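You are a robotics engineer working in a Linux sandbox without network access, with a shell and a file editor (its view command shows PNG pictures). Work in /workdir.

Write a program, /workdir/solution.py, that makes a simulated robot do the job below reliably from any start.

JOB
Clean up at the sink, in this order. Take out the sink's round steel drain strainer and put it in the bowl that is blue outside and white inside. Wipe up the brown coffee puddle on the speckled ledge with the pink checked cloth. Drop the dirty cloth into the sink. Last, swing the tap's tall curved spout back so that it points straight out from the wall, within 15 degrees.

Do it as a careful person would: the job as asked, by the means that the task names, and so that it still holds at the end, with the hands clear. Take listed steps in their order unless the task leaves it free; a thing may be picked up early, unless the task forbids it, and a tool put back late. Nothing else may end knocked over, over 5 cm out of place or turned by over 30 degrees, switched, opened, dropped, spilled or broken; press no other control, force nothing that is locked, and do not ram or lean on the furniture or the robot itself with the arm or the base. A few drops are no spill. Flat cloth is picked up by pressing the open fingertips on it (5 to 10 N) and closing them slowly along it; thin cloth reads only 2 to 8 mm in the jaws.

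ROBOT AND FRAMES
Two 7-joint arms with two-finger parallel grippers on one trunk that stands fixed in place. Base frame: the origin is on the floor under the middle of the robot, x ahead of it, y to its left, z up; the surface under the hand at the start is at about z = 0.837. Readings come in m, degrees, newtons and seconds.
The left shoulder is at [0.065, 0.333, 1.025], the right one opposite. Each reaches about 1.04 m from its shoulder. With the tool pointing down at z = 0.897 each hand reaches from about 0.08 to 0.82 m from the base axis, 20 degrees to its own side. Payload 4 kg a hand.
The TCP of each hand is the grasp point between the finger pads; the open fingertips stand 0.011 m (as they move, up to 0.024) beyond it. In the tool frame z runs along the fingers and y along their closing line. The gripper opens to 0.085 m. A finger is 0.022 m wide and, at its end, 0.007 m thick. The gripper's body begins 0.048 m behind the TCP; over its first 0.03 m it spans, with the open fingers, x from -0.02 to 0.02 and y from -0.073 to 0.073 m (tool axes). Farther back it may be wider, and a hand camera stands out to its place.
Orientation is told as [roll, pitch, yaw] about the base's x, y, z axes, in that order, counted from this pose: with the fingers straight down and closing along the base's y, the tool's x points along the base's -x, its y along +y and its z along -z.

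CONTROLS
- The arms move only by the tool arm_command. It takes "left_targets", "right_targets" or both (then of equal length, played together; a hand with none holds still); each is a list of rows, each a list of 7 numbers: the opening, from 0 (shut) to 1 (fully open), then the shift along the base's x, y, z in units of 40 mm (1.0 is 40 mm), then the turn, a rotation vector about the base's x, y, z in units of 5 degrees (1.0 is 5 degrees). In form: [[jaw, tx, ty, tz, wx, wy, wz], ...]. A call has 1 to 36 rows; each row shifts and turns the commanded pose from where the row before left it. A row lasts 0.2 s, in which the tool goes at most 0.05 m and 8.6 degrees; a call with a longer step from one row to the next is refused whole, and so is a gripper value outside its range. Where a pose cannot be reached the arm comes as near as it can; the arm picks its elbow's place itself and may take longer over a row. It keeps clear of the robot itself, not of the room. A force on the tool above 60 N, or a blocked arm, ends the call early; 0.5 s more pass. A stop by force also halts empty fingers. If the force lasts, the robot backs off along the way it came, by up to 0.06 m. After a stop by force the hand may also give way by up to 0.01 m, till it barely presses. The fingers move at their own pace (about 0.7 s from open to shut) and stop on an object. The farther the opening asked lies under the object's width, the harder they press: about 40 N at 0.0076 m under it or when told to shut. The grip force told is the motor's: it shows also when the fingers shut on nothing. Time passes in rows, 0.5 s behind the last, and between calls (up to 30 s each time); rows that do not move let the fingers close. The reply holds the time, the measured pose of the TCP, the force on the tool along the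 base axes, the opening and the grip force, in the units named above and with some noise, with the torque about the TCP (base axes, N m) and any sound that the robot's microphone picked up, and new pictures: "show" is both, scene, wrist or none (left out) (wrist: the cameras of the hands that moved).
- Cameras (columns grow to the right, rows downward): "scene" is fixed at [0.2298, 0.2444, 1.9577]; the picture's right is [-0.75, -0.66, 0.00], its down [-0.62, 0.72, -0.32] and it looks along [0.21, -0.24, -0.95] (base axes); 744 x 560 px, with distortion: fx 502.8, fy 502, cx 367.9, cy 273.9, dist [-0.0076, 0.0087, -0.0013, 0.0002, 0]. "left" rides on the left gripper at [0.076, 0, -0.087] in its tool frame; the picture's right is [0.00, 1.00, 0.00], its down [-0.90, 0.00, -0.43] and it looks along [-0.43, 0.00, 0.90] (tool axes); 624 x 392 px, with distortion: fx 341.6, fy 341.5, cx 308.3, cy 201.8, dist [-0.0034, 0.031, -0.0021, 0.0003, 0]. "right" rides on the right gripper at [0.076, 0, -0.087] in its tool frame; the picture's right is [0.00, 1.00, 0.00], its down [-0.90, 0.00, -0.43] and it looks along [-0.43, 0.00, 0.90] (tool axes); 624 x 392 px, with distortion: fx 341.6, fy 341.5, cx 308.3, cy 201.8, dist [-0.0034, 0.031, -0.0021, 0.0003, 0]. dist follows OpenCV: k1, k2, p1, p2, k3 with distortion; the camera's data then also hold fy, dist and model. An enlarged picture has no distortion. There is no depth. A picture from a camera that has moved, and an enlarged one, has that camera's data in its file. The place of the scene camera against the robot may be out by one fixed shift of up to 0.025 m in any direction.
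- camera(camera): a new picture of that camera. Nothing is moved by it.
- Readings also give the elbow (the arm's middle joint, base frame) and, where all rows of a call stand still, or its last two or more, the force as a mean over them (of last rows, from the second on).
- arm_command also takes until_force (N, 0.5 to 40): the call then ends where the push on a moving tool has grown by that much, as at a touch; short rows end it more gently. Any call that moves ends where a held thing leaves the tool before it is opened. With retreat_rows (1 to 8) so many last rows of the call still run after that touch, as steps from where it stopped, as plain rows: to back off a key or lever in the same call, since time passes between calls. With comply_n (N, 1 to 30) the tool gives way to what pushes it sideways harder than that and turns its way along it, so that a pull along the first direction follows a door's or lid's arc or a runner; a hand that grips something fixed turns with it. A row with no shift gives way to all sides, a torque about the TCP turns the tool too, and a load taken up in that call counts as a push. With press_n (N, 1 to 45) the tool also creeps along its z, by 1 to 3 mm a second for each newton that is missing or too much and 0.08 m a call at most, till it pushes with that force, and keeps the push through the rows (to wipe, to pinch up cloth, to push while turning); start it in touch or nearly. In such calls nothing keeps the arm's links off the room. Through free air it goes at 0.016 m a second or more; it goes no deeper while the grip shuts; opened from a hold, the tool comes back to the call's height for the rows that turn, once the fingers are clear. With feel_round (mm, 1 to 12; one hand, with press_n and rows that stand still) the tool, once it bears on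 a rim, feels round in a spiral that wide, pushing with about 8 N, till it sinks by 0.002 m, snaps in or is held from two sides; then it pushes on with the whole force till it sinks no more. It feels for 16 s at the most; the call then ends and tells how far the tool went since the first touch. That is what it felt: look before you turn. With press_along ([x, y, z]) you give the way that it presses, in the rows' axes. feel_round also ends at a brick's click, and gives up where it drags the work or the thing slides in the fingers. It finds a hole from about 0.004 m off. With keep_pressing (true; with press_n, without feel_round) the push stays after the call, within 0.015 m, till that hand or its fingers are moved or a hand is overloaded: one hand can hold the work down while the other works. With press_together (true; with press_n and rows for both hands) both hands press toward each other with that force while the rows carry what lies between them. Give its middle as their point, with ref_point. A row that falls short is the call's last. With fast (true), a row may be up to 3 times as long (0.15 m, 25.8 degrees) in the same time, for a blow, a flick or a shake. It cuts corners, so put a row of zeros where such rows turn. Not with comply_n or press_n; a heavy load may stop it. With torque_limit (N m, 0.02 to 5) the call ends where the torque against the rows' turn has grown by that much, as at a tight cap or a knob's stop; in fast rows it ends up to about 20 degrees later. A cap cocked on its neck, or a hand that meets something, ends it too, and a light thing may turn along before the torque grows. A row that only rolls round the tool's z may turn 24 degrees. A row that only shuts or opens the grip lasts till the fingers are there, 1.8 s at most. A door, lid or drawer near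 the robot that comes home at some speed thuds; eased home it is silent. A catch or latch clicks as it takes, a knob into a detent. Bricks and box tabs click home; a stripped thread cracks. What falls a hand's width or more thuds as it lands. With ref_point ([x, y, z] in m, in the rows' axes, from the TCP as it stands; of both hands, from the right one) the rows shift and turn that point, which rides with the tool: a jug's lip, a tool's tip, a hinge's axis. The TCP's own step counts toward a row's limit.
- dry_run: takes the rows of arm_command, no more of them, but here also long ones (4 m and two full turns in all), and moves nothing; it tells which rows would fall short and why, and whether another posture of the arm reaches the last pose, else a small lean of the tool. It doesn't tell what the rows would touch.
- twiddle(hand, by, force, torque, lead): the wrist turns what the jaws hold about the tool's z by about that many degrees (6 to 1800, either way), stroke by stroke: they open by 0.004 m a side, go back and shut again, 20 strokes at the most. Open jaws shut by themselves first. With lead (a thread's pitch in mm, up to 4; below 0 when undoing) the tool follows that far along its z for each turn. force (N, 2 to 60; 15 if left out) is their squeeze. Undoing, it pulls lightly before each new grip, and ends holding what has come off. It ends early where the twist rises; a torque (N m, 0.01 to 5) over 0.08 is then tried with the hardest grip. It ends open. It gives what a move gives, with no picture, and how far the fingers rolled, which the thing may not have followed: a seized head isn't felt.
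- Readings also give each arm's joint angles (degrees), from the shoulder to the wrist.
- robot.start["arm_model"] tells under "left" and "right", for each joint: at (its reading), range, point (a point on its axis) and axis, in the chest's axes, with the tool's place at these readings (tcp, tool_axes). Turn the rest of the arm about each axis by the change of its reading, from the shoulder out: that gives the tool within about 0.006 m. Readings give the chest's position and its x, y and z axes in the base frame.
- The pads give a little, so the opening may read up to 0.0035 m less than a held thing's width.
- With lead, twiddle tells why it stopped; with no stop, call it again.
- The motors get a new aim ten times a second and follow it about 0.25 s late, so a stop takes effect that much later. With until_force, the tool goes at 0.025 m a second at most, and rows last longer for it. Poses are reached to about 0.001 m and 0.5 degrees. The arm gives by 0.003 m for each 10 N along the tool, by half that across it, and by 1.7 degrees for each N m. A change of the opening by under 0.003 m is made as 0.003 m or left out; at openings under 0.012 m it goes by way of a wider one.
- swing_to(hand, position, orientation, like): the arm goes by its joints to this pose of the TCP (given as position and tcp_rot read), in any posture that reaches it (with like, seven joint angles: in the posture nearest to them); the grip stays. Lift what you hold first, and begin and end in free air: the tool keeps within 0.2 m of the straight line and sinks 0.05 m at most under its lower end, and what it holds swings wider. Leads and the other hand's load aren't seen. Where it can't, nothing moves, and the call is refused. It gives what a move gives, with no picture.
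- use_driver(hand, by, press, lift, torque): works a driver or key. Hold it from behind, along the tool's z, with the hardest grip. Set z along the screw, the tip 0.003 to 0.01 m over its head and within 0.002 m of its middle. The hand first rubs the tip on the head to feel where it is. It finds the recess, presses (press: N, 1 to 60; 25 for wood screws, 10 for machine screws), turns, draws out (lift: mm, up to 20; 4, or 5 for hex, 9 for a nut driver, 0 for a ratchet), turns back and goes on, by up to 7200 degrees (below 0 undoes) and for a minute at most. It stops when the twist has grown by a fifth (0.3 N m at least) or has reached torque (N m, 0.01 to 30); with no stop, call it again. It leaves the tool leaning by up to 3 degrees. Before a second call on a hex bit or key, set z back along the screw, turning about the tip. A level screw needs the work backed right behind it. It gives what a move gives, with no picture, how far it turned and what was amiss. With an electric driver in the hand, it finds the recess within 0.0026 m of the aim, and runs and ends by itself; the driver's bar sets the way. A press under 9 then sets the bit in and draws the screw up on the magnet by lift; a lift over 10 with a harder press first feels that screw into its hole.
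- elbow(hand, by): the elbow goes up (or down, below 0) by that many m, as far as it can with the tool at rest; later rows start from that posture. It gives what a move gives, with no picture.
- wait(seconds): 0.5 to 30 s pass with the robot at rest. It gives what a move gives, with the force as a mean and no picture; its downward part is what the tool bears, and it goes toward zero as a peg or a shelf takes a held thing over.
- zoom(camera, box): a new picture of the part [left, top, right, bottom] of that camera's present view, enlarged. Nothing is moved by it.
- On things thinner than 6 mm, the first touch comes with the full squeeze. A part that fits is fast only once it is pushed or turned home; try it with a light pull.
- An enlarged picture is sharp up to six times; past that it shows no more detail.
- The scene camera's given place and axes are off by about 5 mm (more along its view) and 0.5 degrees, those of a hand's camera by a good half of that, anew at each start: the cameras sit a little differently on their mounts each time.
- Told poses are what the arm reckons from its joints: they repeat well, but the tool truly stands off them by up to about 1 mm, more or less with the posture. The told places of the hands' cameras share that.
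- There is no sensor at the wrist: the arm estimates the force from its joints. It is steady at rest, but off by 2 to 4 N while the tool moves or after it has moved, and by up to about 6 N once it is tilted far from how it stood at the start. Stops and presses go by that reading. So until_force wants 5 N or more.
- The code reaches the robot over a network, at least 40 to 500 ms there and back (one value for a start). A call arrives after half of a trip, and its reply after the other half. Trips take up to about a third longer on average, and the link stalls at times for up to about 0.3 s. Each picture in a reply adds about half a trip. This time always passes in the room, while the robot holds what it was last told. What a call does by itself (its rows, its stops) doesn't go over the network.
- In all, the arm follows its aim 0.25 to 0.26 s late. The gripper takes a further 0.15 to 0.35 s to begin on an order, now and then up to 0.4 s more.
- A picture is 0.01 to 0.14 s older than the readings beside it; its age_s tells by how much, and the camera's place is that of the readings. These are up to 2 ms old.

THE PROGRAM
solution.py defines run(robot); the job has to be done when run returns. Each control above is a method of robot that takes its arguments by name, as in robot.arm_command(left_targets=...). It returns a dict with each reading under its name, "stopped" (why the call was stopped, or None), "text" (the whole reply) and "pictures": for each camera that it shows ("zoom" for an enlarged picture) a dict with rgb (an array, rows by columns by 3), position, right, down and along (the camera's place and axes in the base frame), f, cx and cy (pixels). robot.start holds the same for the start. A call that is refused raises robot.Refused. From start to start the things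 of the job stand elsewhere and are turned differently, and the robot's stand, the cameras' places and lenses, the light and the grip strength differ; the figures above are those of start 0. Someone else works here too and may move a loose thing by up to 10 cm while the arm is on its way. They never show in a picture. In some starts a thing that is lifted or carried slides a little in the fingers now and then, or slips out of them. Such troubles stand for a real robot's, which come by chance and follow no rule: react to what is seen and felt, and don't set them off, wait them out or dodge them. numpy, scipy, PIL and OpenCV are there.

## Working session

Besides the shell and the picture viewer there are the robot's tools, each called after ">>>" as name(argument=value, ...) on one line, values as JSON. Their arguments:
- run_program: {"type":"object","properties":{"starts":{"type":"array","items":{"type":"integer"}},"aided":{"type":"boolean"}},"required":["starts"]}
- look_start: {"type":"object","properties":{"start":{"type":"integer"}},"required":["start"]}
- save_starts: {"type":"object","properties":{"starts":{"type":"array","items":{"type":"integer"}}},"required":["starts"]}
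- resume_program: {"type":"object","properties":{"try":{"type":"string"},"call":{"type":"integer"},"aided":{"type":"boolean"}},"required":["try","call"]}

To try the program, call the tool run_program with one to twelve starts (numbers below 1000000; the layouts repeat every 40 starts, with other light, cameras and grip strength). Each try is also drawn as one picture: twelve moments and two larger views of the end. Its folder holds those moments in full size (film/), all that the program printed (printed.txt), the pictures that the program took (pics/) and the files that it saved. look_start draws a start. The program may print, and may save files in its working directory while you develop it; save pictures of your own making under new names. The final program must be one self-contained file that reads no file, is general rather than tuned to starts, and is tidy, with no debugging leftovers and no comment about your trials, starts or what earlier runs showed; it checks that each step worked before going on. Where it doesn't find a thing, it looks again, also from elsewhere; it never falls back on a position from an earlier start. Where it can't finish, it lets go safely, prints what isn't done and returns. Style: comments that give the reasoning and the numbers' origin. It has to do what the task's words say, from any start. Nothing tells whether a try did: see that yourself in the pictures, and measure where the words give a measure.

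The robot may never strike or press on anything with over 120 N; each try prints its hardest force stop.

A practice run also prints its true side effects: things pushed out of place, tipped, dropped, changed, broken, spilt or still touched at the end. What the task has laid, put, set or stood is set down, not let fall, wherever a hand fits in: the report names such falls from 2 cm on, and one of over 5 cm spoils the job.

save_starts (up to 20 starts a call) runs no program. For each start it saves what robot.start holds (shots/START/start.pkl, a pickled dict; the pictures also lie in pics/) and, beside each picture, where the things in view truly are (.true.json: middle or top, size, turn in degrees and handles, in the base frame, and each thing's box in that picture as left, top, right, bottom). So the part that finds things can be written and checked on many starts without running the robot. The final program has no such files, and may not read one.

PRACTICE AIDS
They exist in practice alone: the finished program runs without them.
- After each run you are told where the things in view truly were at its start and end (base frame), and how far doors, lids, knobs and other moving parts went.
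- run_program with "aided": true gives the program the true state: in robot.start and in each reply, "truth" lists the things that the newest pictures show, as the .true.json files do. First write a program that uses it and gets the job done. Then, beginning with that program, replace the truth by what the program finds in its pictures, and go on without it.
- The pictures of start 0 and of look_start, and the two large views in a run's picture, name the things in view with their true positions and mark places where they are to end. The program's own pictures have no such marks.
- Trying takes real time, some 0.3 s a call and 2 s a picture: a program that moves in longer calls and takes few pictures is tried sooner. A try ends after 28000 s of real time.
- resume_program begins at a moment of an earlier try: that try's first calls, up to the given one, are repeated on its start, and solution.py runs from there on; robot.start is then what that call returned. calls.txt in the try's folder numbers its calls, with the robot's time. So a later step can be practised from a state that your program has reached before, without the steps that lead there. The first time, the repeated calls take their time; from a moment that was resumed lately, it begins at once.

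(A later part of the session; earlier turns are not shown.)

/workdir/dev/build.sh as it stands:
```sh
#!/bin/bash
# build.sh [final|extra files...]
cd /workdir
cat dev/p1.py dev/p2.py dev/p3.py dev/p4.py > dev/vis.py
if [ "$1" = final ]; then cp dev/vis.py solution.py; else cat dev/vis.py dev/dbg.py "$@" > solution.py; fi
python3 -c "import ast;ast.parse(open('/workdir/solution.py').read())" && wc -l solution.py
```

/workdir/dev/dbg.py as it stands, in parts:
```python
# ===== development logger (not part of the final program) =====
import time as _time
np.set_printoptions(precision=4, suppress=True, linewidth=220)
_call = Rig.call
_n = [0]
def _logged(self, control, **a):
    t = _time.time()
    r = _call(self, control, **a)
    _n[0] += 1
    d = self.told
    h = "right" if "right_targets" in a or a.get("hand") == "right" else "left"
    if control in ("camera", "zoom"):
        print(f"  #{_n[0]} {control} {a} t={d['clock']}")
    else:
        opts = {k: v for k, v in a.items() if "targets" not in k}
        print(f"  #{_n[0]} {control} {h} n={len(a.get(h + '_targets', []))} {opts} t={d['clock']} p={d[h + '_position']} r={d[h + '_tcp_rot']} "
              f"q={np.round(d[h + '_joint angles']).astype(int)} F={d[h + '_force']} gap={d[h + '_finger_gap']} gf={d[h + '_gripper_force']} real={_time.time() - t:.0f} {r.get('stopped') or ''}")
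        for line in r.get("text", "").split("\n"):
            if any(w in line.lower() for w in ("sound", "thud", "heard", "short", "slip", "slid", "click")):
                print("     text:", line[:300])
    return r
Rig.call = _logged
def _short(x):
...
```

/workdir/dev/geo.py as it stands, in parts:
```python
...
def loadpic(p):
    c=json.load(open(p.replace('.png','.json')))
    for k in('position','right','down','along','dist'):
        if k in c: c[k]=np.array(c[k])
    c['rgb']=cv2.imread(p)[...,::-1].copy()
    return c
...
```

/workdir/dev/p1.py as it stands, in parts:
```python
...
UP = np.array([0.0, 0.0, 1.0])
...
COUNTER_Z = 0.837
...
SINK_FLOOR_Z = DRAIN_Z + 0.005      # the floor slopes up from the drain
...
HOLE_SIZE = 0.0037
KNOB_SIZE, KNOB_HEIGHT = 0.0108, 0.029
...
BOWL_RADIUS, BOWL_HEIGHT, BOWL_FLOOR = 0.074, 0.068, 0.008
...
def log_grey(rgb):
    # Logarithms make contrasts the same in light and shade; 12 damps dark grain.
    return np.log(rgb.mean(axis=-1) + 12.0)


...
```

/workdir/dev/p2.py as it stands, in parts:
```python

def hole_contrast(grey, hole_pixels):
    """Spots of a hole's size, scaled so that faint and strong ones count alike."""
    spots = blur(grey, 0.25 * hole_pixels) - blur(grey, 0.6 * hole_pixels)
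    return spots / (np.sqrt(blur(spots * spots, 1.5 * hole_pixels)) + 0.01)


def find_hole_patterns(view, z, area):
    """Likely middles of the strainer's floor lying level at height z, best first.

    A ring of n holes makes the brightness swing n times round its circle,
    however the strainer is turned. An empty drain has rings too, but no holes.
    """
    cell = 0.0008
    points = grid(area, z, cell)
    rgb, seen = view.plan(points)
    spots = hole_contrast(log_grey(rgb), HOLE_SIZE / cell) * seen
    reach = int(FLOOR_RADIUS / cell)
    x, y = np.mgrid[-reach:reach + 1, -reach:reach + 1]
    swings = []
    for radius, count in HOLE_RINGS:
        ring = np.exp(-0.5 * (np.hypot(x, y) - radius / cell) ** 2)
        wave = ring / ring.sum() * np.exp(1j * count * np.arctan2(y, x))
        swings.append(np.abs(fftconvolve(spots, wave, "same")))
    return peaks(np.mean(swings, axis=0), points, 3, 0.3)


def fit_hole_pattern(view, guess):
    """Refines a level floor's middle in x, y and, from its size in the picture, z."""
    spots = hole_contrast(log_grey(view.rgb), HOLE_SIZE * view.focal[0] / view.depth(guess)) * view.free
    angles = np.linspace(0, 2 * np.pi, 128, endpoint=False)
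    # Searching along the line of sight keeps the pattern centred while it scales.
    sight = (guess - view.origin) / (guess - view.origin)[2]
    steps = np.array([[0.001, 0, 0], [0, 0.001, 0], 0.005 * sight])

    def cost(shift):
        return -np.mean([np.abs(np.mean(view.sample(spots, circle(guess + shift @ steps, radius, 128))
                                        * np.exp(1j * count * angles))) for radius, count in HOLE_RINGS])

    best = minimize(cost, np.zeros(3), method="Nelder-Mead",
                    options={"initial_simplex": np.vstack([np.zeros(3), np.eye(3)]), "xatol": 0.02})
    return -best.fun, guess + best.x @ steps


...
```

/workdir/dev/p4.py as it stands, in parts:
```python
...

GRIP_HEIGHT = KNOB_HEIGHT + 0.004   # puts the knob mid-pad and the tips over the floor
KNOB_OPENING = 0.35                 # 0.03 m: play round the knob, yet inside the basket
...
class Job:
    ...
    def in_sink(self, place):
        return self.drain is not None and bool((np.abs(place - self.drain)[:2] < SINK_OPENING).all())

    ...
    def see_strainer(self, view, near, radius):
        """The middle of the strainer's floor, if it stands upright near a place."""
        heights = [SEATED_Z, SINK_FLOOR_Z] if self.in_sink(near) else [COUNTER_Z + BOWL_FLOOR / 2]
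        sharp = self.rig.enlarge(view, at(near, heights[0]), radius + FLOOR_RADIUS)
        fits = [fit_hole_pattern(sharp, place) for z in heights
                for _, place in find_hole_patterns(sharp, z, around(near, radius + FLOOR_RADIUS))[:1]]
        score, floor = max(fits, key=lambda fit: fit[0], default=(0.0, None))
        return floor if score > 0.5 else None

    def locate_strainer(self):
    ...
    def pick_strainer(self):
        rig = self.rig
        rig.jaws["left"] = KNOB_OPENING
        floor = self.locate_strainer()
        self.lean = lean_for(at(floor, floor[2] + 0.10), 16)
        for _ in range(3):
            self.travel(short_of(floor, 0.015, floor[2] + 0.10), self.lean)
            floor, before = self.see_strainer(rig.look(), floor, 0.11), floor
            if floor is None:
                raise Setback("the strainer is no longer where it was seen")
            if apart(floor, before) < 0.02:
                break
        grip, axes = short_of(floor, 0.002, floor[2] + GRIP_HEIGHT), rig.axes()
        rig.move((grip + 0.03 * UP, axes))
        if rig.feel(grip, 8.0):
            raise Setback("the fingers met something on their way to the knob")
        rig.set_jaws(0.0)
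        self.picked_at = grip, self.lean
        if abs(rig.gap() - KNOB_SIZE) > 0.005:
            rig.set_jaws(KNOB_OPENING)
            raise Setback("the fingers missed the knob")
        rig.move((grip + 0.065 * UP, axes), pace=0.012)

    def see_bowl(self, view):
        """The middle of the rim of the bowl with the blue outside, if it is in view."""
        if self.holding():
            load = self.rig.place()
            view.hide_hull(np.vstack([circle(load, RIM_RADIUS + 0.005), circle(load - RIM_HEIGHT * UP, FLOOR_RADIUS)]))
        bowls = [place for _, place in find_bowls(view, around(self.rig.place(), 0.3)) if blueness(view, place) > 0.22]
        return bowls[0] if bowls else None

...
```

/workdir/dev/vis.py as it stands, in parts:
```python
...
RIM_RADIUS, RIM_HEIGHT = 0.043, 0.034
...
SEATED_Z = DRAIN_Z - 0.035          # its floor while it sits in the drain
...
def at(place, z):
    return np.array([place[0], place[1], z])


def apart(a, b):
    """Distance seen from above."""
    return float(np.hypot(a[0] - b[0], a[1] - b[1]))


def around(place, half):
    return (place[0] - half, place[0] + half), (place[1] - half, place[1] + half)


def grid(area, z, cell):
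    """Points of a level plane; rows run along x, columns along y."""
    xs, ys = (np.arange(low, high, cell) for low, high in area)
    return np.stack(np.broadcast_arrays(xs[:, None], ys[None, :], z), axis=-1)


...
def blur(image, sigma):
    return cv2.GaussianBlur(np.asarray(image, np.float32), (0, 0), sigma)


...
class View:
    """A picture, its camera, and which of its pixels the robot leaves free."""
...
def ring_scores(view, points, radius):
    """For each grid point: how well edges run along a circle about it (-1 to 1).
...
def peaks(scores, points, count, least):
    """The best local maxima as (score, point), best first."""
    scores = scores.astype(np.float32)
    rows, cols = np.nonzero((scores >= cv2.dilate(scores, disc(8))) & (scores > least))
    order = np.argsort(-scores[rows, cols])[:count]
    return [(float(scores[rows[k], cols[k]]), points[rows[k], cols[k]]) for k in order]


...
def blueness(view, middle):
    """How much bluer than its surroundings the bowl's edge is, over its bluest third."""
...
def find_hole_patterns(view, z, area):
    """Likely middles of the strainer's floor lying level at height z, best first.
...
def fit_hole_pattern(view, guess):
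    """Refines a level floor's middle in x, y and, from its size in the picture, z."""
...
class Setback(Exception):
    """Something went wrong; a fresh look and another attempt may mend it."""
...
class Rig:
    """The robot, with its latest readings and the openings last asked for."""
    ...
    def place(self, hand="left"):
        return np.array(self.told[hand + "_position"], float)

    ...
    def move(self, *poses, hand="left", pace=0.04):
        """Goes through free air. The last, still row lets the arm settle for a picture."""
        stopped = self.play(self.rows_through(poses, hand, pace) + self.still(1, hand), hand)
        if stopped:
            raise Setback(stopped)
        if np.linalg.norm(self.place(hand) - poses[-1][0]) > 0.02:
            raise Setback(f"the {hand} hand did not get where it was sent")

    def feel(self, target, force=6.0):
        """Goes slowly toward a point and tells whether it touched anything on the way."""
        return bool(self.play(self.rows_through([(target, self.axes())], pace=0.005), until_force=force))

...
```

View /workdir/dev/a.jpg

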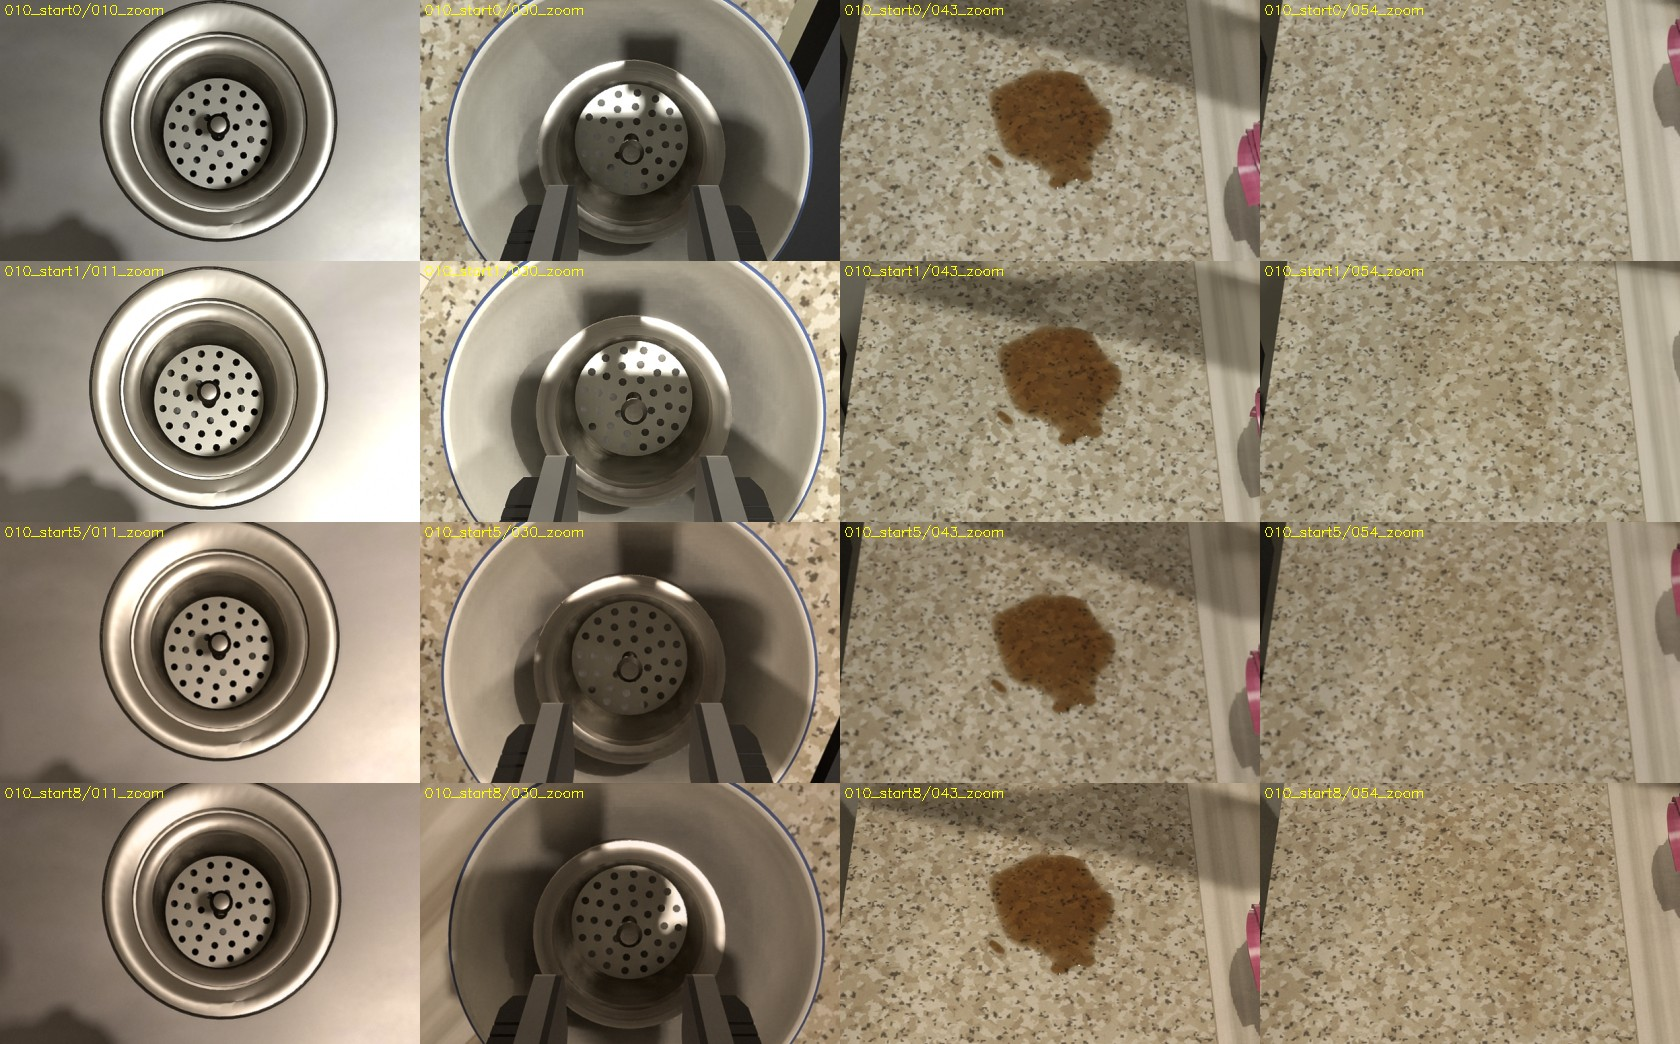

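```bash
cd /workdir; cat > dev/t12.py <<'E'
import sys,glob; sys.path.insert(0,'dev')
from geo import loadpic
import vis
from vis import *
np.set_printoptions(precision=4,suppress=True,linewidth=200)
base=vis.hole_contrast
def energy(grey,hp):
    gx,gy=np.gradient(blur(grey,0.15*hp)); e=np.sqrt(gx*gx+gy*gy)*hp
    s=blur(e,0.35*hp)-blur(e,0.8*hp)
    return s/(np.sqrt(blur(s*s,1.5*hp))+0.01)
def absol(grey,hp):
    from scipy.ndimage import median_filter
    k=int(2*hp)|1
    g8=np.clip((grey-2.4)*80,0,255).astype(np.uint8)
    e=np.abs(blur(grey,0.15*hp)-(cv2.medianBlur(g8,k)/80+2.4))
    s=blur(e,0.2*hp)-blur(e,0.6*hp)
    return s/(np.sqrt(blur(s*s,1.5*hp))+0.01)
B={0:(.273,-.178),1:(.361,-.088),5:(.338,-.38),8:(.51,-.128)}; D={0:(.793,.251),1:(.793,.301),5:(.793,.201),8:(.843,.251)}
for name,fn in (('base',base),('energy',energy),('abs',absol)):
    vis.hole_contrast=fn; print(name)
    for s in B:
        zs=sorted(glob.glob(f'runs/010_start{s}/pics/*zoom.png'))
        out=[]
        for f,z,c in ((zs[0],SEATED_Z,D[s]),(zs[1],.845,B[s]),(zs[3],.837,(.4,D[s][1]))):
            v=View(loadpic(f)); r=find_hole_patterns(v,z,around(c,.09))
            out.append(([round(a,2) for a,p in r], r and round(fit_hole_pattern(v,r[0][1])[0],2)))
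        v=View(loadpic(zs[1])); pts=grid(around(B[s],.09),.879,.001)
        print(' ',s,out,[(round(a,2),round(apart(p,B[s]),3)) for a,p in peaks(ring_scores(v,pts,RIM_RADIUS),pts,2,.2)], round(blueness(v,at(B[s],.905)),2))
E
python3 dev/t12.py
```

```text
base
  0 [([0.79, 0.35, 0.31], np.float64(0.95)), ([0.45, 0.31], np.float64(0.53)), ([], [])] [(0.61, 0.002), (0.55, 0.011)] 0.68
  1 [([0.75, 0.34, 0.3], np.float64(0.94)), ([0.44], np.float64(0.57)), ([], [])] [(0.66, 0.002), (0.62, 0.01)] 0.61
  5 [([0.77, 0.35, 0.32], np.float64(0.97)), ([0.45], np.float64(0.54)), ([], [])] [(0.65, 0.005), (0.62, 0.015)] 0.58
  8 [([0.75, 0.34, 0.32], np.float64(0.96)), ([0.66], np.float64(0.83)), ([], [])] [(0.72, 0.005), (0.63, 0.018)] 0.49
energy
  0 [([0.82, 0.33], np.float64(0.86)), ([0.45], np.float64(0.48)), ([], [])] [(0.61, 0.002), (0.55, 0.011)] 0.68
  1 [([0.79, 0.31], np.float64(0.84)), ([0.49], np.float64(0.51)), ([], [])] [(0.66, 0.002), (0.62, 0.01)] 0.61
  5 [([0.82, 0.31], np.float64(0.88)), ([0.59], np.float64(0.64)), ([], [])] [(0.65, 0.005), (0.62, 0.015)] 0.58
  8 [([0.8, 0.31], np.float64(0.87)), ([0.68], np.float64(0.72)), ([], [])] [(0.72, 0.005), (0.63, 0.018)] 0.49
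abs
  0 [([0.84, 0.32, 0.3], np.float64(1.0)), ([0.53], np.float64(0.63)), ([], [])] [(0.61, 0.002), (0.55, 0.011)] 0.68
  1 [([0.8, 0.31, 0.31], np.float64(0.99)), ([0.5], np.float64(0.65)), ([], [])] [(0.66, 0.002), (0.62, 0.01)] 0.61
  5 [([0.82, 0.31], np.float64(1.01)), ([0.59], np.float64(0.76)), ([], [])] [(0.65, 0.005), (0.62, 0.015)] 0.58
  8 [([0.8, 0.3], np.float64(1.02)), ([0.71, 0.33], np.float64(0.9)), ([], [])] [(0.72, 0.005), (0.63, 0.018)] 0.49
```

```bash
cd /workdir; python3 - <<'E'
p=open('dev/p2.py').read()
a=p.index("def hole_contrast"); b=p.index("def find_hole_patterns")
p=p[:a]+'''def hole_contrast(rgb, hole_pixels):
    """Spots of a hole's size, scaled so that faint and strong ones count alike.

    A hole shows what lies under it, so it may be lighter or darker than the steel.
    """
    steel = cv2.medianBlur(rgb.astype(np.uint8), int(2 * hole_pixels) | 1)
    odd = np.abs(blur(log_grey(rgb), 0.15 * hole_pixels) - log_grey(steel))
    spots = blur(odd, 0.2 * hole_pixels) - blur(odd, 0.6 * hole_pixels)
    return spots / (np.sqrt(blur(spots * spots, 1.5 * hole_pixels)) + 0.01)


'''+p[b:]
p=p.replace("hole_contrast(log_grey(rgb), HOLE_SIZE / cell)","hole_contrast(rgb, HOLE_SIZE / cell)").replace("hole_contrast(log_grey(view.rgb), ","hole_contrast(view.rgb, ")
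open('dev/p2.py','w').write(p)
p=open('dev/p4.py').read()
p=p.replace('''        heights = [SEATED_Z, SINK_FLOOR_Z] if self.in_sink(near) else [COUNTER_Z + BOWL_FLOOR / 2]
''','''        heights = [SEATED_Z, SINK_FLOOR_Z] if self.in_sink(near) else [COUNTER_Z + BOWL_FLOOR, COUNTER_Z]
''')
p=p.replace('''        return floor if score > 0.5 else None
''','''        if score < 0.5:
            return None
        # The picture tells the height to 0.01 only: enough to tell what it stands on.
        return at(floor, min(heights, key=lambda z: abs(z - floor[2])))
''')
p=p.replace("GRIP_HEIGHT = KNOB_HEIGHT + 0.004 ","GRIP_HEIGHT = KNOB_HEIGHT + 0.002 ")
p=p.replace("blueness(view, place) > 0.22","blueness(view, place) > 0.17")
p=p.replace('''        if rig.feel(grip, 8.0):
            raise Setback("the fingers met something on their way to the knob")
''','''        if rig.feel(grip, 8.0):
            if rig.place()[2] > grip[2] + 0.012:
                raise Setback("the fingers met something on their way to the knob")
            grip = rig.place() + 0.004 * UP
            rig.move((grip, axes))
''')
open('dev/p4.py','w').write(p)
p=open('dev/dbg.py').read()
p=p.replace("import time as _time\n",'''import time as _time
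_logfile = open("log.txt", "w", buffering=1)
_print = print
def _log(*a):
    _print(*a, file=_logfile)
def print(*a):
    _print(*a)
    _log("**", *a)
''')
head,tail=p.split("np.set_printoptions",1)
tail=tail.replace(" print("," _log(")
tail=tail.replace("    return r\nRig.call",'''    if r.get("truth") and control != "zoom":
        _log("       truth:", [(t["name"].split()[-1], t.get("centre"), t.get("tilt"), t.get("yaw")) for t in r["truth"] if t["name"] in ("sink strainer", "cereal bowl", "checked cloth")])
    return r
Rig.call''')
open('dev/dbg.py','w').write(head+"np.set_printoptions"+tail)
E
cat > dev/only_strainer.py <<'E'
for _f in ("clear_puddle", "drop_cloth", "straighten_spout"):
    setattr(Job, _f, lambda self: None)
E
dev/build.sh dev/only_strainer.py; sed -i 's/^base=.*//; s/^for name,fn in .*/for name,fn in (("new",vis.hole_contrast),):/' dev/t12.py; python3 dev/t12.py
```

```text
1027 solution.py
new
  0 [([0.84, 0.32, 0.3], np.float64(1.0)), ([0.53], np.float64(0.63)), ([], [])] [(0.61, 0.002), (0.55, 0.011)] 0.68
  1 [([0.8, 0.31, 0.31], np.float64(0.99)), ([0.51], np.float64(0.66)), ([], [])] [(0.66, 0.002), (0.62, 0.01)] 0.61
  5 [([0.82, 0.31], np.float64(1.01)), ([0.59], np.float64(0.75)), ([], [])] [(0.65, 0.005), (0.62, 0.015)] 0.58
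  8 [([0.8, 0.31], np.float64(1.02)), ([0.71, 0.33], np.float64(0.9)), ([], [])] [(0.72, 0.005), (0.63, 0.018)] 0.49
```

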